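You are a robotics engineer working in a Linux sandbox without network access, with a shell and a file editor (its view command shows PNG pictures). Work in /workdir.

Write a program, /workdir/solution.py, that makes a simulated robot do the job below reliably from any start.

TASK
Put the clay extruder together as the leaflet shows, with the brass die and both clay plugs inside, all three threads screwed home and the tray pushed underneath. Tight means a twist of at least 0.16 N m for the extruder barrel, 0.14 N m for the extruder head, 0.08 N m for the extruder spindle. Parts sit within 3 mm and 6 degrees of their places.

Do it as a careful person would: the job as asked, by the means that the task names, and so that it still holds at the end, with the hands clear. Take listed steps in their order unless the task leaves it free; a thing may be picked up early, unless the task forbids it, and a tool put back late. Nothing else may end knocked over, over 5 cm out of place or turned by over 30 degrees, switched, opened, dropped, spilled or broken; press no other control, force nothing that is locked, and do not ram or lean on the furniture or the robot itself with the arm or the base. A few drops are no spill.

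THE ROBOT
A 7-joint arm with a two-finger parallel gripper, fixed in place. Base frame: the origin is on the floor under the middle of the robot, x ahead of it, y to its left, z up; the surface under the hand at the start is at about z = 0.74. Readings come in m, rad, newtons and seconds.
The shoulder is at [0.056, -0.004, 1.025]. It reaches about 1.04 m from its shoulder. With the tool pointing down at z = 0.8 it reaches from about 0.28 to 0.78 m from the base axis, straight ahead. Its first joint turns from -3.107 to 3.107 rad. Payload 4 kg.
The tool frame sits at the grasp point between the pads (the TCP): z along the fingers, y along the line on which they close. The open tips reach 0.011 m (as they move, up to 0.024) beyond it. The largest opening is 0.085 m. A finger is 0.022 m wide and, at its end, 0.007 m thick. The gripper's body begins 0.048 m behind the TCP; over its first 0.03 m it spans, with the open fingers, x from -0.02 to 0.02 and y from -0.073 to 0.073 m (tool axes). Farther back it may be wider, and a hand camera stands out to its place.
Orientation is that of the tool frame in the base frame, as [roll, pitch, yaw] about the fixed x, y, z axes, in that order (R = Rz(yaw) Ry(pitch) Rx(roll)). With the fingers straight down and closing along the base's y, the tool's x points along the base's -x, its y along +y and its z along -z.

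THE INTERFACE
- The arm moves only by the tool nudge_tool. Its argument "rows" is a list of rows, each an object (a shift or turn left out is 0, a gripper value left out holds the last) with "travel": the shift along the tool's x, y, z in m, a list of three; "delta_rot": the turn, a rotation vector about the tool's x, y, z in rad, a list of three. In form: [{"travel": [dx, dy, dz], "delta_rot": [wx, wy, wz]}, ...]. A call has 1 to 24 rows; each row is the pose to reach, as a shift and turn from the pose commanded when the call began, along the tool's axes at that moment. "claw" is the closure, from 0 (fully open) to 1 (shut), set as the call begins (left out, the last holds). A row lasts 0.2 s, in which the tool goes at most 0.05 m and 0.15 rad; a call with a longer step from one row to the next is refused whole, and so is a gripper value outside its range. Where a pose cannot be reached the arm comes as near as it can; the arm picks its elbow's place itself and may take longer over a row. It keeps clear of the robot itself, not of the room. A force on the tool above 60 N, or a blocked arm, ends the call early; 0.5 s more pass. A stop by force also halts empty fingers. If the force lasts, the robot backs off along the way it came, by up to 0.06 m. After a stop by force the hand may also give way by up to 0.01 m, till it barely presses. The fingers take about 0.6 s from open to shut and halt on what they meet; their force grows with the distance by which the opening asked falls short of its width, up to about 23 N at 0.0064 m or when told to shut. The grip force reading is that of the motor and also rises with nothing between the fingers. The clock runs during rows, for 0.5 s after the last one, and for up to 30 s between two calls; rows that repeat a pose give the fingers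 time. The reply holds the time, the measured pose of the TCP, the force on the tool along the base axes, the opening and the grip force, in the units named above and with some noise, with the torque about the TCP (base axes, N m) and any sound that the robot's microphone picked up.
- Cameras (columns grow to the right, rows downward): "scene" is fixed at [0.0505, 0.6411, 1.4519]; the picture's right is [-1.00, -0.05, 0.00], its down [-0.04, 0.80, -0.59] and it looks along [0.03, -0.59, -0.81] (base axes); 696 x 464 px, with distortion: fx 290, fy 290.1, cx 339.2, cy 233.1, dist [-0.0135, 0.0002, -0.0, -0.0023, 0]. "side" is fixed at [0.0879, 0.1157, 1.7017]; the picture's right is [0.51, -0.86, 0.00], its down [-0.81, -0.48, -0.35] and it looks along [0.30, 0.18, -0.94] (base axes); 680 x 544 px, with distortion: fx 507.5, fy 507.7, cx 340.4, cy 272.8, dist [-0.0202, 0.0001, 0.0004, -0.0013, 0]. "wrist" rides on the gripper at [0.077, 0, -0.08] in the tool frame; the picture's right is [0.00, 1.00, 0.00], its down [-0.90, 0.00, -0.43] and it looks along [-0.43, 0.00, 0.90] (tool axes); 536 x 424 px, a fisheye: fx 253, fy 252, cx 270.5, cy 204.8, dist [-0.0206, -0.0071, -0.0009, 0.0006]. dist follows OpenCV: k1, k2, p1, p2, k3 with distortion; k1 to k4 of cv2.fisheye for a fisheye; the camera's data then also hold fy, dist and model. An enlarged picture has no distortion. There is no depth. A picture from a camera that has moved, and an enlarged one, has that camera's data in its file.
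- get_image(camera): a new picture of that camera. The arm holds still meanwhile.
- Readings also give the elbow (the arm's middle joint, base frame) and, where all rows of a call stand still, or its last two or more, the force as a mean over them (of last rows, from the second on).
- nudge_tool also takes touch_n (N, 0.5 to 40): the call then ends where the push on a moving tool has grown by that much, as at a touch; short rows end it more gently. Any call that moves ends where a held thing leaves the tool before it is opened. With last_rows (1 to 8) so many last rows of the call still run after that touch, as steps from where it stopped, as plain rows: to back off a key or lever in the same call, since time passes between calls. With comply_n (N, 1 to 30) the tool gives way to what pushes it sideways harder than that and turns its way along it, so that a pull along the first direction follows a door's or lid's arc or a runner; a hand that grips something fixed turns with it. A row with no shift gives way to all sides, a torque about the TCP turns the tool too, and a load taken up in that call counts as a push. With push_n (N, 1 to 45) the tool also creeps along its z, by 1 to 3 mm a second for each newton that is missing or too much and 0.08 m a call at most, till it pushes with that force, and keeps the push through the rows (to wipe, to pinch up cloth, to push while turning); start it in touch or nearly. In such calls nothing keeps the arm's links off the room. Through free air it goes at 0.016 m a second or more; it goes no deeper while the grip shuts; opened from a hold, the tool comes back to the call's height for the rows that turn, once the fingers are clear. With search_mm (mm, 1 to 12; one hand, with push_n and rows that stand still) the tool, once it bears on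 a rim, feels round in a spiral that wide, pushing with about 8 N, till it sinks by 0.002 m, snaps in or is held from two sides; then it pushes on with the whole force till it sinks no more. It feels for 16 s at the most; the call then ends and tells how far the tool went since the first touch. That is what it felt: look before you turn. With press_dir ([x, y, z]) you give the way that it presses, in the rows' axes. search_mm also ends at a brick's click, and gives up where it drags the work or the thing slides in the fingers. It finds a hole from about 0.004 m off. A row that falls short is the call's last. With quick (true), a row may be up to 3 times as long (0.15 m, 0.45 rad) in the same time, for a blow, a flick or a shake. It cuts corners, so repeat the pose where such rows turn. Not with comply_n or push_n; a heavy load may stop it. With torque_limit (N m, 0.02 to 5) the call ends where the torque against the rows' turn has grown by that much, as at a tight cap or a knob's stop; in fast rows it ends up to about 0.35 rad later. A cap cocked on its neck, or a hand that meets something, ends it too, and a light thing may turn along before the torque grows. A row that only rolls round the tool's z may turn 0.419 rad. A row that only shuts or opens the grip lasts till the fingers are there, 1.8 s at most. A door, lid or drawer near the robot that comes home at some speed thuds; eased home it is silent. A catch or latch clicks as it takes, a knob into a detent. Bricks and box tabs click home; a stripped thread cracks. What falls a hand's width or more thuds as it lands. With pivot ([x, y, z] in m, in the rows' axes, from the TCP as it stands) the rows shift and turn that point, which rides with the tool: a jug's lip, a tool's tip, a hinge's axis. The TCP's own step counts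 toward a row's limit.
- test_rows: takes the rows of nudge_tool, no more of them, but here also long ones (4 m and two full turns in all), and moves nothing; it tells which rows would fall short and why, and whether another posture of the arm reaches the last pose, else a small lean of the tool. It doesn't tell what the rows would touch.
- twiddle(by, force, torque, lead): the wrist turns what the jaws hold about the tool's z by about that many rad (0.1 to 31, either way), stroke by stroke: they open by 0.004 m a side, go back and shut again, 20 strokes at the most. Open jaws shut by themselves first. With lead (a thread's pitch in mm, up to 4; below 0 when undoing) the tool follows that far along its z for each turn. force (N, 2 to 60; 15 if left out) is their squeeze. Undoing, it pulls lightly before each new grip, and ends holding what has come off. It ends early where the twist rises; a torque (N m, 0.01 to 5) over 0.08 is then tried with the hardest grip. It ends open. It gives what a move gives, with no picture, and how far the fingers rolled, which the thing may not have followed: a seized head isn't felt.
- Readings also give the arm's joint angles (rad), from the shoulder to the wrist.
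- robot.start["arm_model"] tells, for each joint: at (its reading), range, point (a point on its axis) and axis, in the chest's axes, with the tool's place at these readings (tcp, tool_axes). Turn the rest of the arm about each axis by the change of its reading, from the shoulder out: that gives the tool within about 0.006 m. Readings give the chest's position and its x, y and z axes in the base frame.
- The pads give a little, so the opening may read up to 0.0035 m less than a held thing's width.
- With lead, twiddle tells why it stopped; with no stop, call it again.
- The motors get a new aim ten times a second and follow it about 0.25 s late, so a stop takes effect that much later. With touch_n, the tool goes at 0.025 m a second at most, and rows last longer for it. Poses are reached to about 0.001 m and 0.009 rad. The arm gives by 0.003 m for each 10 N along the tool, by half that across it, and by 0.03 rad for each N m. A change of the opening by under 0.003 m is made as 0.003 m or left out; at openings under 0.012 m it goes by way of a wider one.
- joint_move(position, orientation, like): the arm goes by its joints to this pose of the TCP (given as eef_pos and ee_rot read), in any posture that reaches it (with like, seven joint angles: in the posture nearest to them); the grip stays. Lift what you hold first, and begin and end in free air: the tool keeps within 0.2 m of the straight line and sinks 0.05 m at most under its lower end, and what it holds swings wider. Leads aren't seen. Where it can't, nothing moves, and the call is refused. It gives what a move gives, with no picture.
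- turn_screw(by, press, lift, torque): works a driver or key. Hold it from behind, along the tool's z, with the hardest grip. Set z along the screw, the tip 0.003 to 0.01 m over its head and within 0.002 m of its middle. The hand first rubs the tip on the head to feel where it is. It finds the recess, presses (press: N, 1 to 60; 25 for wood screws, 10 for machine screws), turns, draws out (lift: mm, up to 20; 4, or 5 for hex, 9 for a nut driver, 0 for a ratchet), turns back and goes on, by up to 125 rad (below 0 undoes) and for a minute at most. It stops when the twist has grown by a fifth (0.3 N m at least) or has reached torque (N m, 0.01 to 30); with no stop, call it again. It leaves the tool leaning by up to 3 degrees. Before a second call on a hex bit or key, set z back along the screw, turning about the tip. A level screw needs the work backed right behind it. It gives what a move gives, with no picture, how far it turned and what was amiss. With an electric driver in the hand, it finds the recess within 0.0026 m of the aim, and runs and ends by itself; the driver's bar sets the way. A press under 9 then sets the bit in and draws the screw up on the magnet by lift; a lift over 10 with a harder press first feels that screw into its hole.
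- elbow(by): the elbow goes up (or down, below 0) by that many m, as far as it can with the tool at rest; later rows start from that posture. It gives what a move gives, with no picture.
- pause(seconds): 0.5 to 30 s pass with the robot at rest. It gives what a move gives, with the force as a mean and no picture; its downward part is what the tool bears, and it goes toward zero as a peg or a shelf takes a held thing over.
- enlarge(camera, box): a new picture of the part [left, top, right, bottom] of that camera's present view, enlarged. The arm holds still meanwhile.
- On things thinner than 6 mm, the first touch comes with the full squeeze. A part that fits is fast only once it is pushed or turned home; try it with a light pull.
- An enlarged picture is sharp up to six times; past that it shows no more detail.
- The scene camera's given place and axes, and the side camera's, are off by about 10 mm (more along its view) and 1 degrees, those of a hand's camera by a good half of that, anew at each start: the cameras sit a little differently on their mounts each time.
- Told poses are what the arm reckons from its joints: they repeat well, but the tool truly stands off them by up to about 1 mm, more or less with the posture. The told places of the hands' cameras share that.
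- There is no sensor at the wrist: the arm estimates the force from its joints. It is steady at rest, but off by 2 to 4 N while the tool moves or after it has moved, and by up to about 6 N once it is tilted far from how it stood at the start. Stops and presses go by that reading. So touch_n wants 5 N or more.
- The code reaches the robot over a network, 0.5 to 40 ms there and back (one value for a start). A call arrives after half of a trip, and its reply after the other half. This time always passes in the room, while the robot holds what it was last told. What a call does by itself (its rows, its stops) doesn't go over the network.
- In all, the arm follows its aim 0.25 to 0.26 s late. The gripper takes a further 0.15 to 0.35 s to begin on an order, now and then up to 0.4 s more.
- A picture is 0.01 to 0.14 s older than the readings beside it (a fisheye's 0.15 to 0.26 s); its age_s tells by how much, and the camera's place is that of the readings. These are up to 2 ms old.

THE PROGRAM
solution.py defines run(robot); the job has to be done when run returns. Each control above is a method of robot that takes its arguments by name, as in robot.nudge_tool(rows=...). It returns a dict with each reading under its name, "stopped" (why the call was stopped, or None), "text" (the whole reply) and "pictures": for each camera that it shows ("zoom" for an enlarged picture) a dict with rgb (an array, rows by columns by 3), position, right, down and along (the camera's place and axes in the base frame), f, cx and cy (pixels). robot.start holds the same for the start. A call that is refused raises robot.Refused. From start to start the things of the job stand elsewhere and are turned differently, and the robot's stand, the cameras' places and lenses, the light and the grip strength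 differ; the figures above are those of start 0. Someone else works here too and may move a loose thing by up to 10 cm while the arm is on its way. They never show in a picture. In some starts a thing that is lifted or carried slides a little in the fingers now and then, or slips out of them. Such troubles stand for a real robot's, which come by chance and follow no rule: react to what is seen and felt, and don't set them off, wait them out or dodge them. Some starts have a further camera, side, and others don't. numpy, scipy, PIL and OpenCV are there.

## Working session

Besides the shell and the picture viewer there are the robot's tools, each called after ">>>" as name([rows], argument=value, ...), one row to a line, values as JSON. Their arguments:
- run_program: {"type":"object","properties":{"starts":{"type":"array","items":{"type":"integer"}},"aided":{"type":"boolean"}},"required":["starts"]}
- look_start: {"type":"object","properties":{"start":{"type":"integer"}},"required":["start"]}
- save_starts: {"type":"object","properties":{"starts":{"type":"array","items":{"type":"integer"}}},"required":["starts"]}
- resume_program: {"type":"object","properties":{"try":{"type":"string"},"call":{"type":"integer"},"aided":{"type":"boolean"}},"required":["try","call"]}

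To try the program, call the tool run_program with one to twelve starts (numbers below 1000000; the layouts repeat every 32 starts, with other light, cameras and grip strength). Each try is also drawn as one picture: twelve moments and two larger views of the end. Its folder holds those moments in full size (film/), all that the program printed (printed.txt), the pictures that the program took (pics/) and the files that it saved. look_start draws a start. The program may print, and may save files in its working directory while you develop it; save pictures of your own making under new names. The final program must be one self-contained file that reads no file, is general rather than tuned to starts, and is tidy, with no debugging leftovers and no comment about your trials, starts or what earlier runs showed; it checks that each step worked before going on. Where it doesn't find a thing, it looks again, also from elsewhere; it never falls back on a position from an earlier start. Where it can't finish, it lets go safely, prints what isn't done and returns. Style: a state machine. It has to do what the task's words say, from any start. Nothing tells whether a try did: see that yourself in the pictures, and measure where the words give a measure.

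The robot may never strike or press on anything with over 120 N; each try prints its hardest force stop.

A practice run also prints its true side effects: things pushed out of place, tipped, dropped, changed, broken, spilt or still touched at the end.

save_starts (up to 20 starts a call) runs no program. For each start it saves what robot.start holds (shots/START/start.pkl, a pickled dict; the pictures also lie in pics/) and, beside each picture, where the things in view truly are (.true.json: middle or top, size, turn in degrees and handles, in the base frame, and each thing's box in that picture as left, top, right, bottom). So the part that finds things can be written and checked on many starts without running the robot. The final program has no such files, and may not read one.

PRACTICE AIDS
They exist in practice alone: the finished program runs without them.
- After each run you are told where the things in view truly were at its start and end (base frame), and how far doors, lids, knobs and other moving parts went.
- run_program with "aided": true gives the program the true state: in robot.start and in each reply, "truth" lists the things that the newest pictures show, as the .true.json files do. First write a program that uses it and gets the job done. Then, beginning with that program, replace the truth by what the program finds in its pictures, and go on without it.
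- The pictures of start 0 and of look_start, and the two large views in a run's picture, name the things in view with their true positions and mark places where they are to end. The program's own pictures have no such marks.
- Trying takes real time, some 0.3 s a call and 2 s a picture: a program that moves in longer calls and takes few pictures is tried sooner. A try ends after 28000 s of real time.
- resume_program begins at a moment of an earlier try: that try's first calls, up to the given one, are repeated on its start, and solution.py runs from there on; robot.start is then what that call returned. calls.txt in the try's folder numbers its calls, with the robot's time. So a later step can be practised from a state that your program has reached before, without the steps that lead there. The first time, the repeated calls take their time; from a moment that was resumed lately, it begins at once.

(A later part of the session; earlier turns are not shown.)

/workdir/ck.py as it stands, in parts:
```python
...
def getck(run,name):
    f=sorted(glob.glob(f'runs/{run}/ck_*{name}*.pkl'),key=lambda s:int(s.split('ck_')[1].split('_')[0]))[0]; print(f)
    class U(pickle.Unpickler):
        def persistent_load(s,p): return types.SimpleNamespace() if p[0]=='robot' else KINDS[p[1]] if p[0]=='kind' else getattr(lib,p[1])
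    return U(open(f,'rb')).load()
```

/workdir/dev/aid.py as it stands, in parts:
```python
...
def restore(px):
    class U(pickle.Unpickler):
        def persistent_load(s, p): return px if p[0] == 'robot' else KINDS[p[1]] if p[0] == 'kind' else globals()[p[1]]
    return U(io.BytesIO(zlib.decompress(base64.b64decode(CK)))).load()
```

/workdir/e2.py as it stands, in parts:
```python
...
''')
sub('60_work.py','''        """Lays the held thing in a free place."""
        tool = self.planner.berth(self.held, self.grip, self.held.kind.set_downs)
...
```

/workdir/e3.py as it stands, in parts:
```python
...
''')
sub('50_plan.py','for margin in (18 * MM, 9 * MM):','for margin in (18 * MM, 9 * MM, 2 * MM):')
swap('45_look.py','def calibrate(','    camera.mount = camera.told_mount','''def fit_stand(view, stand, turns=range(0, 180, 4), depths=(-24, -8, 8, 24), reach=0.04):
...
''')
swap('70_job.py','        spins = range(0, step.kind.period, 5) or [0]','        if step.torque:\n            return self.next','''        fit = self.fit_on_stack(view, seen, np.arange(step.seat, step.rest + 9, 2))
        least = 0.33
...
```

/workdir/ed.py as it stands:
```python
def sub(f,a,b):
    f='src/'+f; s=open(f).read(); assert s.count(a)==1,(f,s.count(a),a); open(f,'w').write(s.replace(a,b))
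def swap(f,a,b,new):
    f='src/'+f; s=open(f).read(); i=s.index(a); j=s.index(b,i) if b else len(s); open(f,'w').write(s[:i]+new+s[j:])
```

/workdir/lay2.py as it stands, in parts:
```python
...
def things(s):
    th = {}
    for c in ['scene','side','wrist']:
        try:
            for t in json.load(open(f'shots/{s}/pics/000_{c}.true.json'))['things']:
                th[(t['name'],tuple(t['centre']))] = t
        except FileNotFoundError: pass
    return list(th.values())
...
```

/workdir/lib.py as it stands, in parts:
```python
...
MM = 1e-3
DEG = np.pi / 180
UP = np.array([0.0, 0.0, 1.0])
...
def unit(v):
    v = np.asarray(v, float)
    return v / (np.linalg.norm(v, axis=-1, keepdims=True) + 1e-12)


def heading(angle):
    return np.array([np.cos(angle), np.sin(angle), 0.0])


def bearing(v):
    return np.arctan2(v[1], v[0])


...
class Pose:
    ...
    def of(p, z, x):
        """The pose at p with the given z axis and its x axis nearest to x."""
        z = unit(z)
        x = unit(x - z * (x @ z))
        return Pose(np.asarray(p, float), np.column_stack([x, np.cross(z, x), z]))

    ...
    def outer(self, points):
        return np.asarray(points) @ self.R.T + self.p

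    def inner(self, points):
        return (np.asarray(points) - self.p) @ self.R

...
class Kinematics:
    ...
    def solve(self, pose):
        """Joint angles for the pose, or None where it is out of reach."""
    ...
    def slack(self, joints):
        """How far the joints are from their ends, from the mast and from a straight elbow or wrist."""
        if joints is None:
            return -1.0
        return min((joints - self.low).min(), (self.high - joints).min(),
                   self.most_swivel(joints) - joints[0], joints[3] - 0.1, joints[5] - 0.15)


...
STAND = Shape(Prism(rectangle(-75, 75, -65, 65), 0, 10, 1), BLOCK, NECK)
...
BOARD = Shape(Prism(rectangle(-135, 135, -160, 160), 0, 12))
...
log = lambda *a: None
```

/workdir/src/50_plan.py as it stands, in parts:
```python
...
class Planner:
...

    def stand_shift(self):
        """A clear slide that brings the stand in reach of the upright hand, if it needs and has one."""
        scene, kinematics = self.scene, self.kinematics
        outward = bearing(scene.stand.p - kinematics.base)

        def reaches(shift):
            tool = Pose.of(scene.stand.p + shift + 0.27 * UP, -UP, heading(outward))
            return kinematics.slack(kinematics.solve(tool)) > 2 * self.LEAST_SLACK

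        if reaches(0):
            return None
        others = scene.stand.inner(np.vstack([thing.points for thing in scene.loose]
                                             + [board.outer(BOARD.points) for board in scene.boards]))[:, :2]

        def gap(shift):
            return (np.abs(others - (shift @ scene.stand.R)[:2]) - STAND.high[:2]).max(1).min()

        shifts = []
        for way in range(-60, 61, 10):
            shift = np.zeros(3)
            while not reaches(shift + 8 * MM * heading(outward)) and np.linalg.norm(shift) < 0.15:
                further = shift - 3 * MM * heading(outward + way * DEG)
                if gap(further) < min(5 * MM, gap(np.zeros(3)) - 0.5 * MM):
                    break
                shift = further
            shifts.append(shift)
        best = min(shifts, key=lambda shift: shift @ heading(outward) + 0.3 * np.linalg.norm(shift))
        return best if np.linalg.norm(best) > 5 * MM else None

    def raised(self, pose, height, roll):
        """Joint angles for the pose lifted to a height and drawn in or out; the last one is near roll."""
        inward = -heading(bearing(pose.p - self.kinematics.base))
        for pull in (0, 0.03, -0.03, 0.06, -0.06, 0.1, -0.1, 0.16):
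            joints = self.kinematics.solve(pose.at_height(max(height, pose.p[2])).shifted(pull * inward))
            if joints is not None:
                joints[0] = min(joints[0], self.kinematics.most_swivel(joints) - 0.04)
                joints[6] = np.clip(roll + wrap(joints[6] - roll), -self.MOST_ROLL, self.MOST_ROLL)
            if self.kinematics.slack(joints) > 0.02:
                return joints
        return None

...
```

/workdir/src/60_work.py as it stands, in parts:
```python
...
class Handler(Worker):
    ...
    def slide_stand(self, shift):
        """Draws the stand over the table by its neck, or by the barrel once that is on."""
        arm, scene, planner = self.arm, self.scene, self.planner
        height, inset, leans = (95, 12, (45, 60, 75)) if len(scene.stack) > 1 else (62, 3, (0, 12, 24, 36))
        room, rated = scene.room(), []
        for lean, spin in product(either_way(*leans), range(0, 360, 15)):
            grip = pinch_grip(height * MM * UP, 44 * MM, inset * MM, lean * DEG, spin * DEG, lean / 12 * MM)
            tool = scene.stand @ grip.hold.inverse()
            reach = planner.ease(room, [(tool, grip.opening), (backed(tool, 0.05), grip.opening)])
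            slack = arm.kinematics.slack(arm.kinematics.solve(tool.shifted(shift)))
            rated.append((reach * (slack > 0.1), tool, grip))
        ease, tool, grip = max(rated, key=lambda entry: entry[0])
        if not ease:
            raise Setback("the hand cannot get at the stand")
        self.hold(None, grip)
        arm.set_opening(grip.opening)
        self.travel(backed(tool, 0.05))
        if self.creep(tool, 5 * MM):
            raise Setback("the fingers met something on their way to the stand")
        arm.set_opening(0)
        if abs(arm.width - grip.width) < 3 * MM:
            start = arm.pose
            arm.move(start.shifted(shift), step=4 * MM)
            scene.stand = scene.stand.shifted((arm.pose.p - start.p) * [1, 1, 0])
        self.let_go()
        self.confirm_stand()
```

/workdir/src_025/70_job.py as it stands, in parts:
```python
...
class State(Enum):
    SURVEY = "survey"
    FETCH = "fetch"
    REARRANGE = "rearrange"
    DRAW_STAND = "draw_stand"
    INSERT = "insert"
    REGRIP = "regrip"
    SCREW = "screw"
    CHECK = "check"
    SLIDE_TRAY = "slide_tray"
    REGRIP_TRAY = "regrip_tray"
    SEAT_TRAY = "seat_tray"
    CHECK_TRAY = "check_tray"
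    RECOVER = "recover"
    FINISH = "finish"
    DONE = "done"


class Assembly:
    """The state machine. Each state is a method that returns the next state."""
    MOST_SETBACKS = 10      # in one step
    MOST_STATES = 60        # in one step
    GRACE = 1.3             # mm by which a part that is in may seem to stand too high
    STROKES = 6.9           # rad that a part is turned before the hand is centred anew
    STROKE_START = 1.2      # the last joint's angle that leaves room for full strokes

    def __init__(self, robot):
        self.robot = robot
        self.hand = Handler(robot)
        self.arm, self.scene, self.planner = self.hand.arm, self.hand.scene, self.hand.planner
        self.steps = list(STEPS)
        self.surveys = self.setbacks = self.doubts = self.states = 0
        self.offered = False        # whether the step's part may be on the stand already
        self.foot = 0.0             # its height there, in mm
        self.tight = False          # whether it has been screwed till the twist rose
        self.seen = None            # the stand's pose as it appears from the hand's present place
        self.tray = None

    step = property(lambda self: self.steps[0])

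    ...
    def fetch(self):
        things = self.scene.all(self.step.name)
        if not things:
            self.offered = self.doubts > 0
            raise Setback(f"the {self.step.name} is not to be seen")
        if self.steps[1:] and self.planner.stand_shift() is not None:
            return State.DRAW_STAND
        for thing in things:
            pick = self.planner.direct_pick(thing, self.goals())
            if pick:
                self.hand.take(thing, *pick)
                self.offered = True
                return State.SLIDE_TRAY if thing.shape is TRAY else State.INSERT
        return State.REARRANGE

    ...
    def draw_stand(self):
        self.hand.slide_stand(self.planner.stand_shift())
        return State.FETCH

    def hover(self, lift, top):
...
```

>>> run_program(starts=[395,396,397,398,399,400,401,402,403,404,405,406], aided=false)

```text
start 395: the program ran to its end; ended at 692 s after 269 calls; force stops 0; side effects: none; picture: runs/028_start395/film.png
truly, at the start (base frame, m): clay extruder stand middle [0.502, 0.327, 0.772], turned -63.0 degrees; brass twig die middle [0.333, 0.193, 0.747], turned 27.0 degrees; grey clay plug middle [0.375, 0.454, 0.763], turned -170.0 degrees; grey clay plug middle [0.265, 0.52, 0.763], turned 119.0 degrees; extruder piston middle [0.362, 0.257, 0.752], turned 106.0 degrees; yellow catch tray middle [0.738, 0.099, 0.762], turned -42.0 degrees; extruder barrel middle [0.584, -0.01, 0.777], turned -11.0 degrees; extruder head middle [0.493, 0.111, 0.765], turned -69.0 degrees; extruder spindle middle [0.615, 0.157, 0.785], turned -42.0 degrees; red star die middle [0.227, 0.402, 0.759], turned -61.0 degrees; die ware board middle [0.283, 0.53, 0.746], turned -61.0 degrees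; blue ribbon die middle [0.145, 0.551, 0.759], turned -61.0 degrees
truly, at the end (base frame, m): clay extruder stand middle [0.502, 0.327, 0.772], turned -63.0 degrees; brass twig die middle [0.502, 0.327, 0.807], turned 34.0 degrees; grey clay plug middle [0.502, 0.328, 0.848], turned 177.0 degrees; extruder piston middle [0.502, 0.327, 0.872], turned 102.0 degrees; yellow catch tray middle [0.482, 0.316, 0.761], turned 117.0 degrees; extruder barrel middle [0.502, 0.327, 0.838], turned -62.0 degrees; extruder head middle [0.502, 0.327, 0.885], turned 4.0 degrees; extruder spindle middle [0.502, 0.327, 0.918], turned 74.0 degrees; red star die middle [0.227, 0.402, 0.759], turned -61.0 degrees
The extruder is assembled.

start 396: the program ran to its end; ended at 815 s after 316 calls; force stops 0; side effects: none; picture: runs/028_start396/film.png
truly, at the start (base frame, m): clay extruder stand middle [0.491, 0.354, 0.772], turned -51.0 degrees; brass twig die middle [0.181, 0.373, 0.752], turned -25.0 degrees; grey clay plug middle [0.339, 0.532, 0.763], turned -7.0 degrees; grey clay plug middle [0.279, 0.491, 0.763], turned 138.0 degrees; extruder piston middle [0.333, 0.412, 0.764], turned 22.0 degrees; yellow catch tray middle [0.739, 0.103, 0.762], turned -45.0 degrees; extruder barrel middle [0.573, 0.093, 0.777], turned 87.0 degrees; extruder head middle [0.672, -0.084, 0.761], turned 48.0 degrees; extruder spindle middle [0.619, 0.166, 0.785], turned -45.0 degrees; extruder ware board middle [0.668, 0.117, 0.761], turned -45.0 degrees; red star die middle [0.283, 0.368, 0.759], turned -42.0 degrees
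truly, at the end (base frame, m): clay extruder stand middle [0.491, 0.354, 0.772], turned -51.0 degrees; brass twig die middle [0.491, 0.354, 0.807], turned 178.0 degrees; grey clay plug middle [0.49, 0.354, 0.848], turned -24.0 degrees; grey clay plug middle [0.491, 0.355, 0.825], turned 117.0 degrees; extruder piston middle [0.491, 0.354, 0.872], turned -4.0 degrees; yellow catch tray middle [0.473, 0.341, 0.761], turned 129.0 degrees; extruder barrel middle [0.491, 0.354, 0.838], turned -61.0 degrees; extruder head middle [0.491, 0.354, 0.885], turned -126.0 degrees; extruder spindle middle [0.491, 0.354, 0.918], turned 25.0 degrees; red star die middle [0.283, 0.368, 0.759], turned -42.0 degrees; die ware board middle [0.292, 0.506, 0.746], turned -42.0 degrees
The extruder is assembled.

start 397: the program ran to its end; ended at 728 s after 292 calls; force stops 0; side effects: none; picture: runs/028_start397/film.png
truly, at the start (base frame, m): clay extruder stand middle [0.547, 0.384, 0.772], turned -44.0 degrees; brass twig die middle [0.418, 0.276, 0.747], turned -16.0 degrees; grey clay plug middle [0.487, 0.563, 0.763], turned 174.0 degrees; grey clay plug middle [0.312, 0.523, 0.763], turned 140.0 degrees; extruder piston middle [0.332, 0.305, 0.752], turned 16.0 degrees; yellow catch tray middle [0.769, 0.128, 0.762], turned -49.0 degrees; extruder barrel middle [0.655, 0.353, 0.765], turned 117.0 degrees; extruder head middle [0.631, 0.072, 0.765], turned -76.0 degrees; extruder spindle middle [0.654, 0.2, 0.785], turned -49.0 degrees; red star die middle [0.319, 0.399, 0.759], turned -40.0 degrees
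truly, at the end (base frame, m): clay extruder stand middle [0.547, 0.384, 0.772], turned -44.0 degrees; brass twig die middle [0.547, 0.385, 0.807], turned -30.0 degrees; grey clay plug middle [0.547, 0.384, 0.848], turned 158.0 degrees; grey clay plug middle [0.546, 0.384, 0.825], turned 125.0 degrees; extruder piston middle [0.546, 0.385, 0.872], turned -15.0 degrees; yellow catch tray middle [0.532, 0.368, 0.761], turned -44.0 degrees; extruder barrel middle [0.547, 0.384, 0.838], turned 82.0 degrees; extruder head middle [0.547, 0.384, 0.885], turned 44.0 degrees; extruder spindle middle [0.547, 0.384, 0.918], turned -13.0 degrees; red star die middle [0.319, 0.399, 0.759], turned -40.0 degrees
The extruder is assembled.

start 398: the program ran to its end; ended at 897 s after 369 calls; force stops 0; side effects: none; picture: runs/028_start398/film.png
truly, at the start (base frame, m): clay extruder stand middle [0.448, 0.527, 0.772], turned -48.0 degrees; brass twig die middle [0.446, 0.711, 0.759], turned -68.0 degrees; grey clay plug middle [0.287, 0.726, 0.763], turned 21.0 degrees; grey clay plug middle [0.231, 0.669, 0.763], turned 136.0 degrees; extruder piston middle [0.258, 0.426, 0.752], turned 108.0 degrees; yellow catch tray middle [0.704, 0.279, 0.762], turned -45.0 degrees; extruder barrel middle [0.367, 0.307, 0.766], turned -118.0 degrees; extruder head middle [0.557, 0.44, 0.76], turned -137.0 degrees; extruder spindle middle [0.583, 0.343, 0.785], turned -45.0 degrees; extruder ware board middle [0.633, 0.293, 0.761], turned -45.0 degrees; red star die middle [0.23, 0.545, 0.759], turned -44.0 degrees
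truly, at the end (base frame, m): clay extruder stand middle [0.448, 0.527, 0.772], turned -48.0 degrees; brass twig die middle [0.448, 0.527, 0.807], turned -81.0 degrees; grey clay plug middle [0.449, 0.526, 0.848], turned 0.0 degrees; grey clay plug middle [0.448, 0.527, 0.825], turned 110.0 degrees; extruder piston middle [0.448, 0.527, 0.872], turned 100.0 degrees; yellow catch tray middle [0.432, 0.512, 0.761], turned 132.0 degrees; extruder barrel middle [0.448, 0.527, 0.838], turned -54.0 degrees; extruder head middle [0.448, 0.527, 0.885], turned 42.0 degrees; extruder spindle middle [0.448, 0.527, 0.918], turned -18.0 degrees; red star die middle [0.23, 0.545, 0.759], turned -44.0 degrees
fetch: the fingers did not close on the piston as they should
The extruder is assembled.

start 399: the program ran to its end; ended at 781 s after 305 calls; force stops 0; side effects: none; picture: runs/028_start399/film.png
truly, at the start (base frame, m): clay extruder stand middle [0.566, 0.403, 0.772], turned -33.0 degrees; brass twig die middle [0.471, 0.523, 0.754], turned -165.0 degrees; grey clay plug middle [0.416, 0.263, 0.751], turned 140.0 degrees; grey clay plug middle [0.336, 0.59, 0.763], turned 137.0 degrees; extruder piston middle [0.259, 0.624, 0.764], turned 27.0 degrees; yellow catch tray middle [0.81, 0.161, 0.762], turned -48.0 degrees; extruder barrel middle [0.745, 0.306, 0.777], turned 101.0 degrees; extruder head middle [0.642, 0.132, 0.765], turned 56.0 degrees; extruder spindle middle [0.693, 0.231, 0.785], turned -48.0 degrees; blue ribbon die middle [0.213, 0.583, 0.759], turned -43.0 degrees; red star die middle [0.336, 0.466, 0.759], turned -43.0 degrees; die ware board middle [0.35, 0.604, 0.746], turned -43.0 degrees
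truly, at the end (base frame, m): clay extruder stand middle [0.566, 0.403, 0.772], turned -33.0 degrees; brass twig die middle [0.565, 0.404, 0.807], turned 96.0 degrees; grey clay plug middle [0.565, 0.403, 0.848], turned 147.0 degrees; grey clay plug middle [0.566, 0.403, 0.825], turned 124.0 degrees; extruder piston middle [0.565, 0.403, 0.872], turned 13.0 degrees; yellow catch tray middle [0.554, 0.385, 0.761], turned -33.0 degrees; extruder barrel middle [0.566, 0.403, 0.838], turned -64.0 degrees; extruder head middle [0.566, 0.403, 0.885], turned 168.0 degrees; extruder spindle middle [0.566, 0.403, 0.918], turned -19.0 degrees; red star die middle [0.336, 0.466, 0.759], turned -43.0 degrees
The extruder is assembled.

start 400: the program ran to its end; ended at 860 s after 338 calls; force stops 0; side effects: none; picture: runs/028_start400/film.png
truly, at the start (base frame, m): clay extruder stand middle [0.445, 0.481, 0.772], turned -48.0 degrees; brass twig die middle [0.298, 0.356, 0.747], turned 70.0 degrees; grey clay plug middle [0.041, 0.586, 0.757], turned 106.0 degrees; grey clay plug middle [0.198, 0.655, 0.763], turned 139.0 degrees; extruder piston middle [0.311, 0.548, 0.752], turned -2.0 degrees; yellow catch tray middle [0.656, 0.235, 0.762], turned -42.0 degrees; extruder barrel middle [0.336, 0.316, 0.766], turned 114.0 degrees; extruder head middle [0.659, 0.378, 0.765], turned 111.0 degrees; extruder spindle middle [0.533, 0.293, 0.785], turned -42.0 degrees; red star die middle [0.204, 0.531, 0.759], turned -41.0 degrees; blue ribbon die middle [0.075, 0.642, 0.759], turned -41.0 degrees; die ware board middle [0.211, 0.67, 0.746], turned -41.0 degrees
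truly, at the end (base frame, m): clay extruder stand middle [0.445, 0.481, 0.772], turned -48.0 degrees; brass twig die middle [0.445, 0.482, 0.807], turned 6.0 degrees; grey clay plug middle [0.446, 0.482, 0.848], turned 5.0 degrees; grey clay plug middle [0.444, 0.481, 0.825], turned 129.0 degrees; extruder piston middle [0.445, 0.481, 0.872], turned -15.0 degrees; yellow catch tray middle [0.428, 0.465, 0.761], turned 132.0 degrees; extruder barrel middle [0.445, 0.481, 0.838], turned -12.0 degrees; extruder head middle [0.445, 0.481, 0.885], turned -120.0 degrees; extruder spindle middle [0.445, 0.481, 0.918], turned 42.0 degrees; red star die middle [0.204, 0.531, 0.759], turned -41.0 degrees; extruder ware board middle [0.585, 0.246, 0.761], turned -42.0 degrees
fetch: the fingers did not close on the piston as they should
The extruder is assembled.

start 401: the program ran to its end; ended at 708 s after 283 calls; force stops 0; side effects: none; picture: runs/028_start401/film.png
truly, at the start (base frame, m): clay extruder stand middle [0.436, 0.42, 0.772], turned -56.0 degrees; brass twig die middle [0.282, 0.542, 0.759], turned -93.0 degrees; grey clay plug middle [0.172, 0.368, 0.751], turned 89.0 degrees; grey clay plug middle [0.19, 0.572, 0.763], turned 138.0 degrees; extruder piston middle [0.301, 0.641, 0.764], turned 2.0 degrees; yellow catch tray middle [0.667, 0.166, 0.762], turned -46.0 degrees; extruder barrel middle [0.388, 0.275, 0.766], turned 114.0 degrees; extruder head middle [0.465, 0.07, 0.761], turned -120.0 degrees; extruder spindle middle [0.548, 0.232, 0.785], turned -46.0 degrees; extruder ware board middle [0.597, 0.181, 0.761], turned -46.0 degrees
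truly, at the end (base frame, m): clay extruder stand middle [0.436, 0.42, 0.772], turned -56.0 degrees; brass twig die middle [0.436, 0.42, 0.807], turned -104.0 degrees; grey clay plug middle [0.437, 0.42, 0.848], turned 55.0 degrees; grey clay plug middle [0.436, 0.42, 0.825], turned 102.0 degrees; extruder piston middle [0.435, 0.419, 0.872], turned -25.0 degrees; yellow catch tray middle [0.417, 0.408, 0.761], turned 124.0 degrees; extruder barrel middle [0.436, 0.42, 0.838], turned -57.0 degrees; extruder head middle [0.436, 0.42, 0.885], turned 125.0 degrees; extruder spindle middle [0.436, 0.42, 0.918], turned 32.0 degrees; red star die middle [0.193, 0.448, 0.759], turned -42.0 degrees
The extruder is assembled.

start 402: the program ran to its end; ended at 929 s after 393 calls; force stops 0; side effects: none; picture: runs/028_start402/film.png
truly, at the start (base frame, m): clay extruder stand middle [0.448, 0.344, 0.772], turned -40.0 degrees; brass twig die middle [0.301, 0.371, 0.747], turned -134.0 degrees; grey clay plug middle [0.326, 0.469, 0.763], turned -178.0 degrees; grey clay plug middle [0.194, 0.491, 0.763], turned 135.0 degrees; extruder piston middle [0.28, 0.3, 0.752], turned 45.0 degrees; yellow catch tray middle [0.658, 0.102, 0.762], turned -44.0 degrees; extruder barrel middle [0.591, 0.217, 0.777], turned -115.0 degrees; extruder head middle [0.522, 0.03, 0.765], turned 24.0 degrees; extruder spindle middle [0.537, 0.165, 0.785], turned -44.0 degrees; red star die middle [0.191, 0.368, 0.759], turned -45.0 degrees; blue ribbon die middle [0.071, 0.488, 0.759], turned -45.0 degrees; die ware board middle [0.209, 0.506, 0.746], turned -45.0 degrees
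truly, at the end (base frame, m): clay extruder stand middle [0.448, 0.344, 0.772], turned -41.0 degrees; brass twig die middle [0.447, 0.344, 0.807], turned 111.0 degrees; grey clay plug middle [0.448, 0.345, 0.848], turned 158.0 degrees; grey clay plug middle [0.447, 0.343, 0.825], turned 103.0 degrees; extruder piston middle [0.448, 0.343, 0.872], turned 19.0 degrees; yellow catch tray middle [0.435, 0.325, 0.761], turned 140.0 degrees; extruder barrel middle [0.448, 0.344, 0.838], turned 154.0 degrees; extruder head middle [0.448, 0.344, 0.885], turned 128.0 degrees; extruder spindle middle [0.448, 0.344, 0.918], turned 22.0 degrees; red star die middle [0.191, 0.368, 0.759], turned -45.0 degrees; extruder ware board middle [0.587, 0.116, 0.761], turned -44.0 degrees; die ware board middle [0.209, 0.506, 0.746], turned -45.0 degrees
insert: the arm was stopped on its way: stopped in row 4: the held thing left the tool; the commanded pose is now the measured one
fetch: the fingers did not close on the head as they should
fetch: lifting the tray was stopped: stopped in row 5: the held thing left the tool; the commanded pose is now the measured one
The extruder is assembled.

start 403: the program ran to its end; ended at 738 s after 290 calls; force stops 0; side effects: none; picture: runs/028_start403/film.png
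truly, at the start (base frame, m): clay extruder stand middle [0.515, 0.424, 0.772], turned -49.0 degrees; brass twig die middle [0.332, 0.626, 0.759], turned -35.0 degrees; grey clay plug middle [0.225, 0.508, 0.763], turned -31.0 degrees; grey clay plug middle [0.27, 0.567, 0.763], turned 136.0 degrees; extruder piston middle [0.387, 0.255, 0.752], turned 137.0 degrees; yellow catch tray middle [0.734, 0.18, 0.762], turned -44.0 degrees; extruder barrel middle [0.621, 0.025, 0.777], turned 127.0 degrees; extruder head middle [0.531, 0.208, 0.765], turned -100.0 degrees; extruder spindle middle [0.613, 0.241, 0.785], turned -44.0 degrees; red star die middle [0.269, 0.443, 0.759], turned -44.0 degrees
truly, at the end (base frame, m): clay extruder stand middle [0.515, 0.424, 0.772], turned -49.0 degrees; brass twig die middle [0.516, 0.424, 0.807], turned -55.0 degrees; grey clay plug middle [0.516, 0.423, 0.825], turned -55.0 degrees; grey clay plug middle [0.516, 0.423, 0.848], turned 90.0 degrees; extruder piston middle [0.516, 0.424, 0.872], turned 133.0 degrees; yellow catch tray middle [0.499, 0.408, 0.761], turned 132.0 degrees; extruder barrel middle [0.515, 0.424, 0.838], turned 147.0 degrees; extruder head middle [0.515, 0.424, 0.885], turned -20.0 degrees; extruder spindle middle [0.515, 0.424, 0.918], turned -4.0 degrees; red star die middle [0.269, 0.443, 0.759], turned -44.0 degrees
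The extruder is assembled.

start 404: the program ran to its end; ended at 694 s after 266 calls; force stops 0; side effects: none; picture: runs/028_start404/film.png
truly, at the start (base frame, m): clay extruder stand middle [0.525, 0.389, 0.772], turned -41.0 degrees; brass twig die middle [0.542, 0.533, 0.747], turned 54.0 degrees; grey clay plug middle [0.375, 0.408, 0.757], turned 125.0 degrees; grey clay plug middle [0.292, 0.541, 0.763], turned 139.0 degrees; extruder piston middle [0.387, 0.567, 0.764], turned 124.0 degrees; yellow catch tray middle [0.774, 0.138, 0.762], turned -45.0 degrees; extruder barrel middle [0.612, 0.327, 0.765], turned 116.0 degrees; extruder head middle [0.623, 0.064, 0.765], turned 5.0 degrees; extruder spindle middle [0.654, 0.202, 0.785], turned -45.0 degrees; red star die middle [0.298, 0.417, 0.759], turned -41.0 degrees; extruder ware board middle [0.704, 0.152, 0.761], turned -45.0 degrees; die ware board middle [0.305, 0.556, 0.746], turned -41.0 degrees
truly, at the end (base frame, m): clay extruder stand middle [0.524, 0.389, 0.772], turned -41.0 degrees; brass twig die middle [0.525, 0.39, 0.807], turned 25.0 degrees; grey clay plug middle [0.524, 0.388, 0.848], turned -155.0 degrees; grey clay plug middle [0.524, 0.389, 0.825], turned 102.0 degrees; extruder piston middle [0.524, 0.389, 0.872], turned 100.0 degrees; yellow catch tray middle [0.511, 0.371, 0.761], turned -41.0 degrees; extruder barrel middle [0.524, 0.389, 0.838], turned 24.0 degrees; extruder head middle [0.524, 0.389, 0.885], turned 125.0 degrees; extruder spindle middle [0.524, 0.389, 0.918], turned 19.0 degrees; red star die middle [0.298, 0.417, 0.759], turned -41.0 degrees
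The extruder is assembled.

start 405: the program ran to its end; ended at 761 s after 300 calls; force stops 0; side effects: none; picture: runs/028_start405/film.png
truly, at the start (base frame, m): clay extruder stand middle [0.585, 0.491, 0.772], turned -48.0 degrees; brass twig die middle [0.283, 0.484, 0.75], turned -40.0 degrees; grey clay plug middle [0.412, 0.453, 0.751], turned 82.0 degrees; grey clay plug middle [0.345, 0.64, 0.763], turned 136.0 degrees; extruder piston middle [0.432, 0.34, 0.752], turned 96.0 degrees; yellow catch tray middle [0.8, 0.242, 0.762], turned -49.0 degrees; extruder barrel middle [0.691, 0.186, 0.777], turned -62.0 degrees; extruder head middle [0.622, 0.279, 0.765], turned 57.0 degrees; extruder spindle middle [0.685, 0.314, 0.785], turned -49.0 degrees; extruder ware board middle [0.73, 0.261, 0.761], turned -49.0 degrees; red star die middle [0.344, 0.516, 0.759], turned -44.0 degrees
truly, at the end (base frame, m): clay extruder stand middle [0.549, 0.448, 0.772], turned -48.0 degrees; brass twig die middle [0.549, 0.448, 0.807], turned -44.0 degrees; grey clay plug middle [0.549, 0.448, 0.825], turned 122.0 degrees; grey clay plug middle [0.548, 0.447, 0.848], turned 98.0 degrees; extruder piston middle [0.549, 0.447, 0.872], turned -146.0 degrees; yellow catch tray middle [0.532, 0.434, 0.761], turned -48.0 degrees; extruder barrel middle [0.549, 0.448, 0.838], turned -80.0 degrees; extruder head middle [0.549, 0.448, 0.885], turned 111.0 degrees; extruder spindle middle [0.549, 0.448, 0.918], turned -31.0 degrees; red star die middle [0.344, 0.516, 0.759], turned -44.0 degrees
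The extruder is assembled.

start 406: the program ran to its end; ended at 704 s after 281 calls; force stops 0; side effects: none; picture: runs/028_start406/film.png
truly, at the start (base frame, m): clay extruder stand middle [0.56, 0.384, 0.772], turned -27.0 degrees; brass twig die middle [0.408, 0.354, 0.747], turned 36.0 degrees; grey clay plug middle [0.494, 0.522, 0.757], turned -101.0 degrees; grey clay plug middle [0.299, 0.534, 0.763], turned 136.0 degrees; extruder piston middle [0.329, 0.63, 0.764], turned 79.0 degrees; yellow catch tray middle [0.766, 0.118, 0.762], turned -47.0 degrees; extruder barrel middle [0.816, 0.205, 0.777], turned 134.0 degrees; extruder head middle [0.458, 0.221, 0.753], turned 86.0 degrees; extruder spindle middle [0.648, 0.186, 0.785], turned -47.0 degrees; red star die middle [0.298, 0.411, 0.759], turned -44.0 degrees; blue ribbon die middle [0.175, 0.528, 0.759], turned -44.0 degrees; die ware board middle [0.313, 0.549, 0.746], turned -44.0 degrees
truly, at the end (base frame, m): clay extruder stand middle [0.56, 0.384, 0.772], turned -27.0 degrees; brass twig die middle [0.56, 0.385, 0.807], turned 23.0 degrees; grey clay plug middle [0.558, 0.385, 0.848], turned -174.0 degrees; grey clay plug middle [0.56, 0.385, 0.825], turned 104.0 degrees; extruder piston middle [0.559, 0.384, 0.872], turned 48.0 degrees; yellow catch tray middle [0.549, 0.364, 0.761], turned -27.0 degrees; extruder barrel middle [0.56, 0.384, 0.838], turned 154.0 degrees; extruder head middle [0.56, 0.384, 0.885], turned 160.0 degrees; extruder spindle middle [0.56, 0.384, 0.918], turned -28.0 degrees; red star die middle [0.298, 0.411, 0.759], turned -44.0 degrees
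The extruder is assembled.
```

```bash
cd /workdir && for s in 398 400 402; do echo "--- $s"; grep -n -B4 -A3 "did not close" runs/028_start$s/log.txt | cut -c1-220 | head -24; done; cat ev.sh
```

```text
--- 398
297-take piston lean 0 0.76 [ 0.441  -0.2757  0.5805] tilt 0.2 0.2
298-#200 446.1/765 nudge 2  [259.2 425.5 819.7] F [0.5, 0.0, 1.2] M [-0.04, 0.11, -0.11] w32.0 g0 q [ 1.02  0.67 -0.18  1.73  0.16  0.77 -0.22] 
299-#201 448.4/767 nudge 9 {'touch_n': 7.0} [259.3 426.  779.9] F [-1.4, 0.3, -0.3] M [0.03, -0.18, -0.05] w32.0 g0 q [ 1.03  0.74 -0.16  1.75  0.17  0.67 -0.23] 
300-#202 449.9/769 nudge 2 {'claw': 1.0} [259.3 426.  779.9] F [-1.5, 0.3, -0.4] M [0.02, -0.19, -0.06] w0.0 g22 q [ 1.03  0.74 -0.16  1.75  0.17  0.67 -0.23] mean force: [-1.47, 0.27, -0.38]
301:SETBACK the fingers did not close on the piston as they should
302-== RECOVER piston
303-CKPT RECOVER_piston 202
304-#203 451.9/771 pause 0 {'seconds': 1.5} [259.3 426.  779.9] F [-1.4, 0.4, -0.4] M [0.01, -0.19, -0.05] w0.0 g23 q [ 1.03  0.74 -0.16  1.75  0.17  0.67 -0.23] mean force: [-1.48, 0.31, -0.4]
--- 400
249-take piston lean 0 0.82 [-0.4645  0.4306  0.4088] tilt 0.1 0.2
250-#169 381.2/656 nudge 2  [312.3 547.8 818.8] F [-0.6, 0.4, -0.6] M [0.01, -0.1, 0.13] w31.9 g0 q [ 1.18  0.9   0.08  1.19 -0.07  1.05  1.  ] 
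251-#170 383.5/658 nudge 9 {'touch_n': 7.0} [312.2 548.2 779.2] F [0.3, 0.4, 1.8] M [-0.14, 0.01, 0.17] w31.9 g0 q [ 1.17  0.96  0.07  1.22 -0.07  0.97  1.  ] 
252-#171 384.8/660 nudge 2 {'claw': 1.0} [312.2 548.2 779.3] F [0.3, 0.5, 1.7] M [-0.16, 0.02, 0.17] w0.0 g30 q [ 1.17  0.96  0.07  1.22 -0.07  0.97  1.  ] mean force: [0.28, 0.41, 1.73]
253:SETBACK the fingers did not close on the piston as they should
254-== RECOVER piston
255-CKPT RECOVER_piston 171
256-#172 386.9/662 pause 0 {'seconds': 1.5} [312.2 548.2 779.3] F [0.3, 0.4, 1.8] M [-0.15, 0.03, 0.18] w0.0 g30 q [ 1.17  0.96  0.07  1.22 -0.07  0.97  1.  ] mean force: [0.29, 0.42, 1.73]
--- 402
353-take head lean 0 0.52 [-0.8849  0.0359  0.7179] tilt 1.0 2.1
354-#231 490.3/810 nudge 2  [521.6  27.9 816.5] F [1.3, 2.0, -0.8] M [-0.26, 0.03, 0.07] w71.2 g0 q [ 0.03  0.64 -0.    1.78 -0.04  0.71  1.04] 
355-#232 492.6/812 nudge 9 {'touch_n': 7.0} [522.1  29.2 776.6] F [0.4, -0.7, -0.2] M [0.08, 0.0, -0.07] w71.2 g0 q [ 0.03  0.72 -0.01  1.8  -0.04  0.61  1.04] 
356-#233 494.5/814 nudge 2 {'claw': 1.0} [521.8  29.6 776.8] F [0.2, -0.2, 0.4] M [-0.01, -0.05, -0.1] w0.0 g18 q [ 0.03  0.72 -0.01  1.8  -0.04  0.62  1.05] mean force: [0.34, -0.39, 0.03]
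357:SETBACK the fingers did not close on the head as they should
358-== RECOVER head
359-CKPT RECOVER_head 233
360-#234 496.6/816 pause 0 {'seconds': 1.5} [521.8  29.6 776.8] F [0.2, -0.2, 0.4] M [0.0, -0.04, -0.09] w0.0 g18 q [ 0.03  0.72 -0.01  1.8  -0.04  0.62  1.05] mean force: [0.21, -0.19, 0.39]
#!/bin/bash
# ev.sh run [from-regex] [lines]: events only
f=$(ls -d runs/$1*)/log.txt
sed -n "/${2:-.}/,\$p" $f | grep -v '^CKPT' | awk '/^#/{n=$1; if($0~/twidd/){sub(/ \[.* q \[/," q [");sub(/mean force: \[[^]]*\]/,"");print} else if($0~/heard/){print n,"heard",$NF}; next} /^==/{print $0,n;next} {print}' | grep -v '^eef_pos\|^ee_rot\|^ft_force\|^mean force\|^moment\|^width\|^gripper_f\|^joint\|^elbow\|^chest\|^stopped in' | sed 's/np.float64//g; s/array//g; s/  */ /g; s/\([0-9]\.[0-9][0-9][0-9]\)[0-9]*/\1/g' | cut -c1-190 | head -${3:-70}
```

```bash
cd /workdir && grep -l "DRAW_STAND" runs/02[0-8]_start*/log.txt | sed 's/.*start//; s/\/log.txt//' | awk '{print $1, $1%32}' | tr '\n' ';'; echo; grep -n -A14 "== DRAW_STAND" runs/028_start405/log.txt | cut -c1-200
```

```text
341 21;373 21;374 22;405 21;
64:== DRAW_STAND die
65-#45 109.0/318 nudge 2 {'claw': 0.297} [544.5 253.2 949.1] F [0.5, 0.3, 3.1] M [-0.08, 0.44, 0.05] w60.5 g0 q [ 0.48  0.39 -0.    1.8   0.01  0.51 -0.01] mean force: [0.46, 0.45, 3.13]
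66-#46 111.3/320 nudge 8  [573.9 482.5 869.2] F [0.2, 1.3, 3.1] M [-0.32, 0.29, -0.08] w59.8 g0 q [ 0.73  0.95 -0.05  0.94  0.06  1.05 -0.04] 
67-#47 114.0/322 nudge 11 {'touch_n': 7.0} [581.7 489.8 820.4] F [-0.3, 1.6, 2.9] M [-0.36, 0.14, 0.11] w59.8 g0 q [ 0.73  1.03 -0.05  0.93  0.06  0.98 -0.04] 
68-#48 115.8/324 nudge 2 {'claw': 1.0} [581.8 489.7 820.5] F [-0.2, 1.5, 3.0] M [-0.13, 0.25, 0.24] w43.2 g30 q [ 0.74  1.03 -0.05  0.93  0.06  0.98 -0.04] mean force: [-0.46, 1.68, 2.99]
69-#49 120.2/332 nudge 17  [532.6 444.5 818.7] F [-9.0, -7.8, 4.9] M [-0.21, 0.5, -0.01] w0.0 g20 q [ 0.73  0.89 -0.05  1.25  0.07  0.81 -0.06] 
70-miss 7.076563023447565 0.02057129287326825
71-#50 122.2/334 nudge 2 {'claw': 0.297} [532.5 444.7 818.8] F [0.7, 0.7, 3.4] M [-0.07, 0.33, -0.07] w59.8 g0 q [ 0.73  0.88 -0.05  1.25  0.06  0.81 -0.06] mean force: [0.55, 0.65, 3.4]
72-miss 7.015049548853426 0.020099747925428547
73-#51 123.3/335 nudge 3  [529.1 441.2 843.7] F [1.4, 0.1, 2.0] M [0.14, 0.47, -0.04] w59.8 g0 q [ 0.73  0.84 -0.05  1.26  0.06  0.85 -0.06] 
74-#52 124.2/335 nudge 2  [523.7 437.  877.9] F [0.6, 1.1, 2.9] M [-0.03, 0.37, -0.01] w59.8 g0 q [ 0.73  0.78 -0.06  1.25  0.06  0.91 -0.06] 
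75-#53 125.8/337 nudge 4  [535.3 444.1 984. ] F [-0.1, 0.1, 2.4] M [0.13, 0.25, 0.07] w59.8 g0 q [ 0.74  0.93 -0.06  0.58  0.04  1.63 -0.01] 
76-#54 pic 21 DRAW_STAND die {'camera': 'wrist', 'box': [177, 68, 359, 251]}
77-refind stand 0.27 -54 [ 5.2065  5.5301 -0.4822]
78-#55 127.9/340 nudge 7  [ 431.1  347.1 1130.3] F [0.8, 1.2, 2.8] M [-0.21, 0.39, -0.1] w59.8 g0 q [ 0.68  0.31 -0.09  1.23  0.03  1.38 -0.02] 
--
91:== DRAW_STAND die
92-#62 136.0/357 nudge 2 {'claw': 0.297} [503.2 414.2 994. ] F [0.1, -0.4, 1.7] M [0.0, 0.27, -0.14] w59.8 g0 q [ 0.72  0.77 -0.08  0.87  0.06  1.5  -0.03] mean force: [0.05, -0.37, 1.67]
93-#63 138.2/358 nudge 8  [545.2 470.6 869.7] F [1.1, 1.1, 1.9] M [-0.01, 0.46, 0.03] w59.8 g0 q [ 0.91  0.93  0.17  0.99  0.03  1.09 -0.88] 
94-#64 140.9/360 nudge 11 {'touch_n': 7.0} [555.8 470.5 820.6] F [-0.1, -0.2, 3.1] M [0.13, 0.29, 0.12] w59.8 g0 q [ 0.9   1.    0.17  1.    0.02  1.01 -0.88] 
95-#65 142.4/362 nudge 2 {'claw': 1.0} [556.1 469.1 820.5] F [-1.4, -2.9, 3.1] M [0.25, 0.15, 0.06] w43.2 g30 q [ 0.9   1.    0.17  1.    0.02  1.02 -0.88] mean force: [-0.96, -1.77, 3.46]
96-#66 144.7/366 nudge 9  [540.9 448.4 819. ] F [1.5, 9.4, 2.3] M [0.11, 0.41, 0.31] w43.2 g30 q [ 0.9   0.93  0.16  1.15  0.03  0.92 -0.87] 
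97-miss 6.503546827766947 0.011150364639626376
98-#67 146.4/367 nudge 2 {'claw': 0.297} [540.8 448.5 819.1] F [-0.4, 1.4, 2.2] M [-0.16, 0.43, 0.17] w59.5 g0 q [ 0.9   0.93  0.16  1.15  0.03  0.92 -0.87] mean force: [-0.41, 1.37, 2.22]
99-miss 6.60197752981674 0.011150364639626376
100-#68 147.6/368 nudge 3  [535.6 448.7 843.1] F [0.5, 0.5, 2.7] M [-0.11, 0.23, -0.03] w59.5 g0 q [ 0.9   0.9   0.16  1.15  0.03  0.96 -0.87] 
101-#69 148.5/369 nudge 2  [527.7 449.  877.9] F [0.7, 0.1, 1.2] M [0.09, 0.35, 0.11] w59.5 g0 q [ 0.92  0.84  0.17  1.13  0.03  1.03 -0.87] 
102-#70 150.6/371 nudge 8  [544.8 447.2 983.8] F [-0.1, 0.6, 1.9] M [0.07, 0.32, 0.11] w59.5 g0 q [ 0.73  0.97 -0.06  0.5   0.05  1.67 -0.01] 
103-#71 pic 26 DRAW_STAND die {'camera': 'wrist', 'box': [177, 69, 360, 251]}
104-refind stand 0.65 178 [ 4.1622 -1.0127 -0.5002]
105-== FETCH die
```

```bash
cd /workdir && for r in $(grep -l "DRAW_STAND" runs/0*_start*/log.txt); do echo "-- $r"; grep -A6 "== DRAW_STAND" $r | grep -A1 "'claw': 1.0" | grep -v claw | grep -v '^--' | cut -c1-170; done; for s in 398 400 402; do echo "--- $s"; ./ev.sh 028_start$s "did not close" 60 | grep -E "identify (green|red)|take" | head -4; done
```

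```text
-- runs/014_start226/log.txt
-- runs/015_start149/log.txt
#47 94.9/160 nudge 17  [538.9 448.4 816.1] F [5.2, 4.3, -1.8] M [0.09, 0.02, 0.15] w43.3 g39 q [ 0.7   0.9  -0.09  1.25  0.1   0.79 -0.09] 
#63 116.6/186 nudge 5  [541.7 450.1 820.5] F [8.0, 1.8, 0.5] M [0.2, -0.43, -0.1] w43.3 g39 q [ 0.51  1.   -0.37  1.08  0.15  1.    1.  ] 
-- runs/018_start309/log.txt
#49 104.1/218 nudge 16  [541.1 450.9 818.3] F [5.0, 4.3, -1.4] M [0.25, 0.14, -0.1] w43.2 g34 q [ 0.69  0.9  -0.13  1.23  0.15  0.8  -0.13] 
#75 143.3/273 nudge 5  [546.2 449.1 821. ] F [5.8, 6.2, 0.0] M [-0.11, 0.19, -0.02] w43.2 g34 q [ 0.5   1.01 -0.38  1.05  0.16  1.02  1.01] 
-- runs/023_start341/log.txt
-- runs/025_start373/log.txt
#52 109.2/211 nudge 17  [540.4 447.8 816.4] F [6.3, 4.5, -2.2] M [0.37, 0.11, 0.48] w43.2 g44 q [ 0.76  0.89  0.02  1.25 -0.02  0.79  0.01] 
#78 148.6/255 nudge 5  [545.8 445.2 820.4] F [7.1, 5.2, -1.3] M [0.26, 0.21, 0.2] w43.2 g44 q [ 0.54  0.98 -0.25  1.06  0.02  1.01  1.1 ] 
-- runs/025_start374/log.txt
#116 221.3/349 nudge 7  [597.7 384.3 819.7] F [8.6, 3.8, -1.0] M [-0.26, -0.16, -0.24] w43.2 g22 q [ 0.77  0.94  0.17  1.13  0.04  0.93 -0.91] 
-- runs/028_start405/log.txt
#49 120.2/332 nudge 17  [532.6 444.5 818.7] F [-9.0, -7.8, 4.9] M [-0.21, 0.5, -0.01] w0.0 g20 q [ 0.73  0.89 -0.05  1.25  0.07  0.81 -0.06] 
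#66 144.7/366 nudge 9  [540.9 448.4 819. ] F [1.5, 9.4, 2.3] M [0.11, 0.41, 0.31] w43.2 g30 q [ 0.9   0.93  0.16  1.15  0.03  0.92 -0.87] 
--- 398
identify red [0.559 0.441] [('head', (0.59), 75), ('other die', (0.18), -19)] T 15 [0.558 0.439 0.758]
identify red [0.225 0.550] [('head', (0.18), -47), ('other die', (0.69), 48)] T 0 [0.231 0.544 0.759]
identify green [0.334 0.403] [('piston', (0.64), 61)] T 0 [0.332 0.402 0.753]
take piston lean 0 0.79 [-0.466 0.053 0.059] tilt 0.3 0.2
--- 400
identify red [0.665 0.382] [('head', (0.61), 74), ('other die', (0.27), -16)] T 1 [0.661 0.376 0.764]
identify red [0.202 0.537] [('head', (0.18), -48), ('other die', (0.85), 66)] T 0 [0.204 0.532 0.758]
identify green [0.361 0.580] [('piston', (0.74), 74)] T 0 [0.358 0.578 0.753]
take piston lean 0 0.78 [ 1.538 -1.003 0.430] tilt 0.2 0.1
--- 402
identify red [0.601 0.000] [('head', (0.54), 55), ('other die', (0.25), -13)] T 1 [0.604 0.002 0.763]
identify red [0.186 0.368] [('head', (0.16), -25), ('other die', (0.72), 47)] T 0 [0.190 0.368 0.758]
take head lean 0 0.54 [ 0.503 -2.296 0.766] tilt 1.1 1.6
take spindle lean 0 0.53 [ 0.512 -1.404 1.133] tilt 0.3 0.9
```

```bash
cd /workdir && cp -r src src_028 && cat ed.py && ls dev && cat ck.py && sed -n '/^STAND\b/,/^DIE/p;/^BLOCK/p;/^NECK/p;/^BARREL/,+3p' src/25_shapes.py | head -30; ls runs/028_start405 | grep -i "tray"; tail -12 dev/$(ls -t dev | grep -v 'slip\|full\|proxy\|aid' | head -1)
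```

```text
def sub(f,a,b):
    f='src/'+f; s=open(f).read(); assert s.count(a)==1,(f,s.count(a),a); open(f,'w').write(s.replace(a,b))
def swap(f,a,b,new):
    f='src/'+f; s=open(f).read(); i=s.index(a); j=s.index(b,i) if b else len(s); open(f,'w').write(s[:i]+new+s[j:])
aid.py
base.py
e1.py
e2.py
e3.py
e4.py
e5.py
e6.py
e7.py
e8.py
e9.py
full.py
proxy.py
slip.py
tight.py
import pickle,glob,types,lib,numpy as np
from lib import *
np.set_printoptions(precision=4, suppress=True, linewidth=200)
def getck(run,name):
    f=sorted(glob.glob(f'runs/{run}/ck_*{name}*.pkl'),key=lambda s:int(s.split('ck_')[1].split('_')[0]))[0]; print(f)
    class U(pickle.Unpickler):
        def persistent_load(s,p): return types.SimpleNamespace() if p[0]=='robot' else KINDS[p[1]] if p[0]=='kind' else getattr(lib,p[1])
    return U(open(f,'rb')).load()
NECK = Lathe([(22, 52), (22, 63), (21, 64), (16, 64), (15, 63), (15, 52)])
BLOCK = Prism(rectangle(-41, 41, -34, 40), 10, 52, 0.6, cut=TUNNEL)
STAND = Shape(Prism(rectangle(-75, 75, -65, 65), 0, 10, 1), BLOCK, NECK)
DIE = Shape(Lathe([(3, 0), (14.5, 0), (14.5, 4.2), (20.5, 4.2), (20.5, 13), (19.5, 14), (3, 14)]))
BARREL = Shape(Lathe([(23.7, 0), (27.1, 0.9), (27.1, 23.3), (22, 25.3), (22, 76.5), (22, 86.6),
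                      (21.1, 88), (19.4, 88), (18.3, 86.8), (18.3, 20), (22.6, 20), (22.6, 1.4)]))
PLUG = Shape(Lathe([(0, 0), (15.5, 0), (17, 1.6), (17, 21.4), (15.5, 23), (0, 23)]))
PISTON = Shape(Lathe([(0, 0), (16.5, 0), (17.55, 1.1), (17.55, 4), (17.55, 6), (17.55, 9.1),
ck_276_FETCH_tray.pkl
def experiment(px):
    A=Assembly(px); h=A.hand; arm=A.arm
    print('mirrored',arm.is_mirrored(),arm.joints)
    h.reset_posture(); print(arm.joints,arm.stopped,arm.pose.p)
    h.confirm_stand(); print(arm.joints,h.scene.stand.p)
    h.reset_posture(); print(arm.joints,arm.stopped,arm.pose.p)
```

```bash
cd /workdir && python3 - <<'EOF'
from ed import *
swap('50_plan.py','    def stand_shift(self):','    def raised(self','''    def clear_slide(self, shift):
        """As much of a slide of the stand as keeps it clear of other things."""
        scene, shares = self.scene, np.linspace(0, 1, 21)
        others = scene.stand.inner(np.vstack([thing.points for thing in scene.loose]
                                             + [board.outer(BOARD.points) for board in scene.boards]))
        gaps = np.array([(np.abs(others - share * shift @ scene.stand.R) - STAND.high)[:, :2].max(1).min()
                         for share in shares])
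        return shift * shares[np.logical_and.accumulate(gaps >= min(5 * MM, gaps[0] - 0.5 * MM))][-1]

    def stand_shift(self):
        """A clear slide that brings the stand in reach of the upright hand, if it needs and has one."""
        stand, kinematics = self.scene.stand, self.kinematics
        outward = bearing(stand.p - kinematics.base)
        for nearer in np.arange(0, 0.15, 2 * MM):
            tool = Pose.of(stand.p - nearer * heading(outward) + 0.27 * UP, -UP, heading(outward))
            if kinematics.slack(kinematics.solve(tool)) > 2 * self.LEAST_SLACK:
                break
        if not nearer:
            return None
        shifts = [self.clear_slide(-(nearer + 10 * MM) / np.cos(way) * heading(outward + way))
                  for way in np.arange(-60, 61, 10) * DEG]
        best = min(shifts, key=lambda shift: shift @ heading(outward) + 0.3 * np.linalg.norm(shift))
        return best if np.linalg.norm(best) > 5 * MM else None

''')
sub('60_work.py','''"""Draws the stand over the table by its neck, or by the barrel once that is on."""''','''"""Slides the stand by its neck, or by the barrel once that is on; best between the pads."""''')
sub('60_work.py','rated.append((reach * (slack > 0.1), tool, grip))','rated.append((reach * (slack > 0.1) * (1 + abs(tool.y @ unit(shift))), tool, grip))')
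sub('70_job.py','''    DRAW_STAND = "draw_stand"
''','''    DRAW_STAND = "draw_stand"
    RETURN_STAND = "return_stand"
''')
sub('70_job.py','''    STROKE_START = 1.2 ''','''    LEEWAY = 0.04           # m that the stand may be left from where it stood
    STROKE_START = 1.2 ''')
sub('70_job.py','''        self.tray = None

''','''        self.drawn = np.zeros(3)    # how far the stand has been drawn from where it stood
        self.tray = None

''')
sub('70_job.py','''            return State.DRAW_STAND
''','''            return State.DRAW_STAND
        if not self.steps[1:] and np.linalg.norm(self.drawn) > self.LEEWAY:
            return State.RETURN_STAND
''')
sub('70_job.py','''        self.hand.slide_stand(self.planner.stand_shift())
        return State.FETCH
''','''        before = self.scene.stand.p
        self.hand.slide_stand(self.planner.stand_shift())
        self.drawn += self.scene.stand.p - before
        return State.FETCH

    def return_stand(self):
        back, self.drawn = 0.6 * self.LEEWAY * unit(self.drawn) - self.drawn, np.zeros(3)
        self.hand.slide_stand(self.planner.clear_slide(back))
        return State.FETCH
''')
EOF
cat > dev/back.py <<'EOF'
def experiment(px):
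    A=restore(px); A.drawn=np.array([-0.036,-0.043,0]); print('stand',A.scene.stand.p)
    state=State.FETCH
    while state is not State.DONE:
        log('==',state.name); px.tag=state.name
        state=getattr(A,state.value)(); print(state.name, A.scene.stand.p)
EOF
./build.sh back runs/028_start405/ck_276_FETCH_tray.pkl && cat > t22.py <<'EOF'
from ck import *
for run,name in (('028_start405','FETCH_die'),('025_start374','FETCH_die')):
    A=getck(run,name); print(A.planner.stand_shift())
A=getck('028_start405','FETCH_tray'); print(A.planner.clear_slide(np.array([.02,.025,0])))
EOF
python3 t22.py; sed -n '274,279p' runs/028_start405/calls.txt | cut -c1-120
```

```text
runs/028_start405/ck_44_FETCH_die.pkl
[-0.0452 -0.0424 -0.    ]
runs/025_start374/ck_44_FETCH_die.pkl
None
runs/028_start405/ck_276_FETCH_tray.pkl
[0.02  0.025 0.   ]
274 717.8 s nudge_tool
275 720.3 s nudge_tool
276 720.3 s enlarge
277 723.9 s nudge_tool
278 727.2 s nudge_tool
279 728.6 s elbow
```

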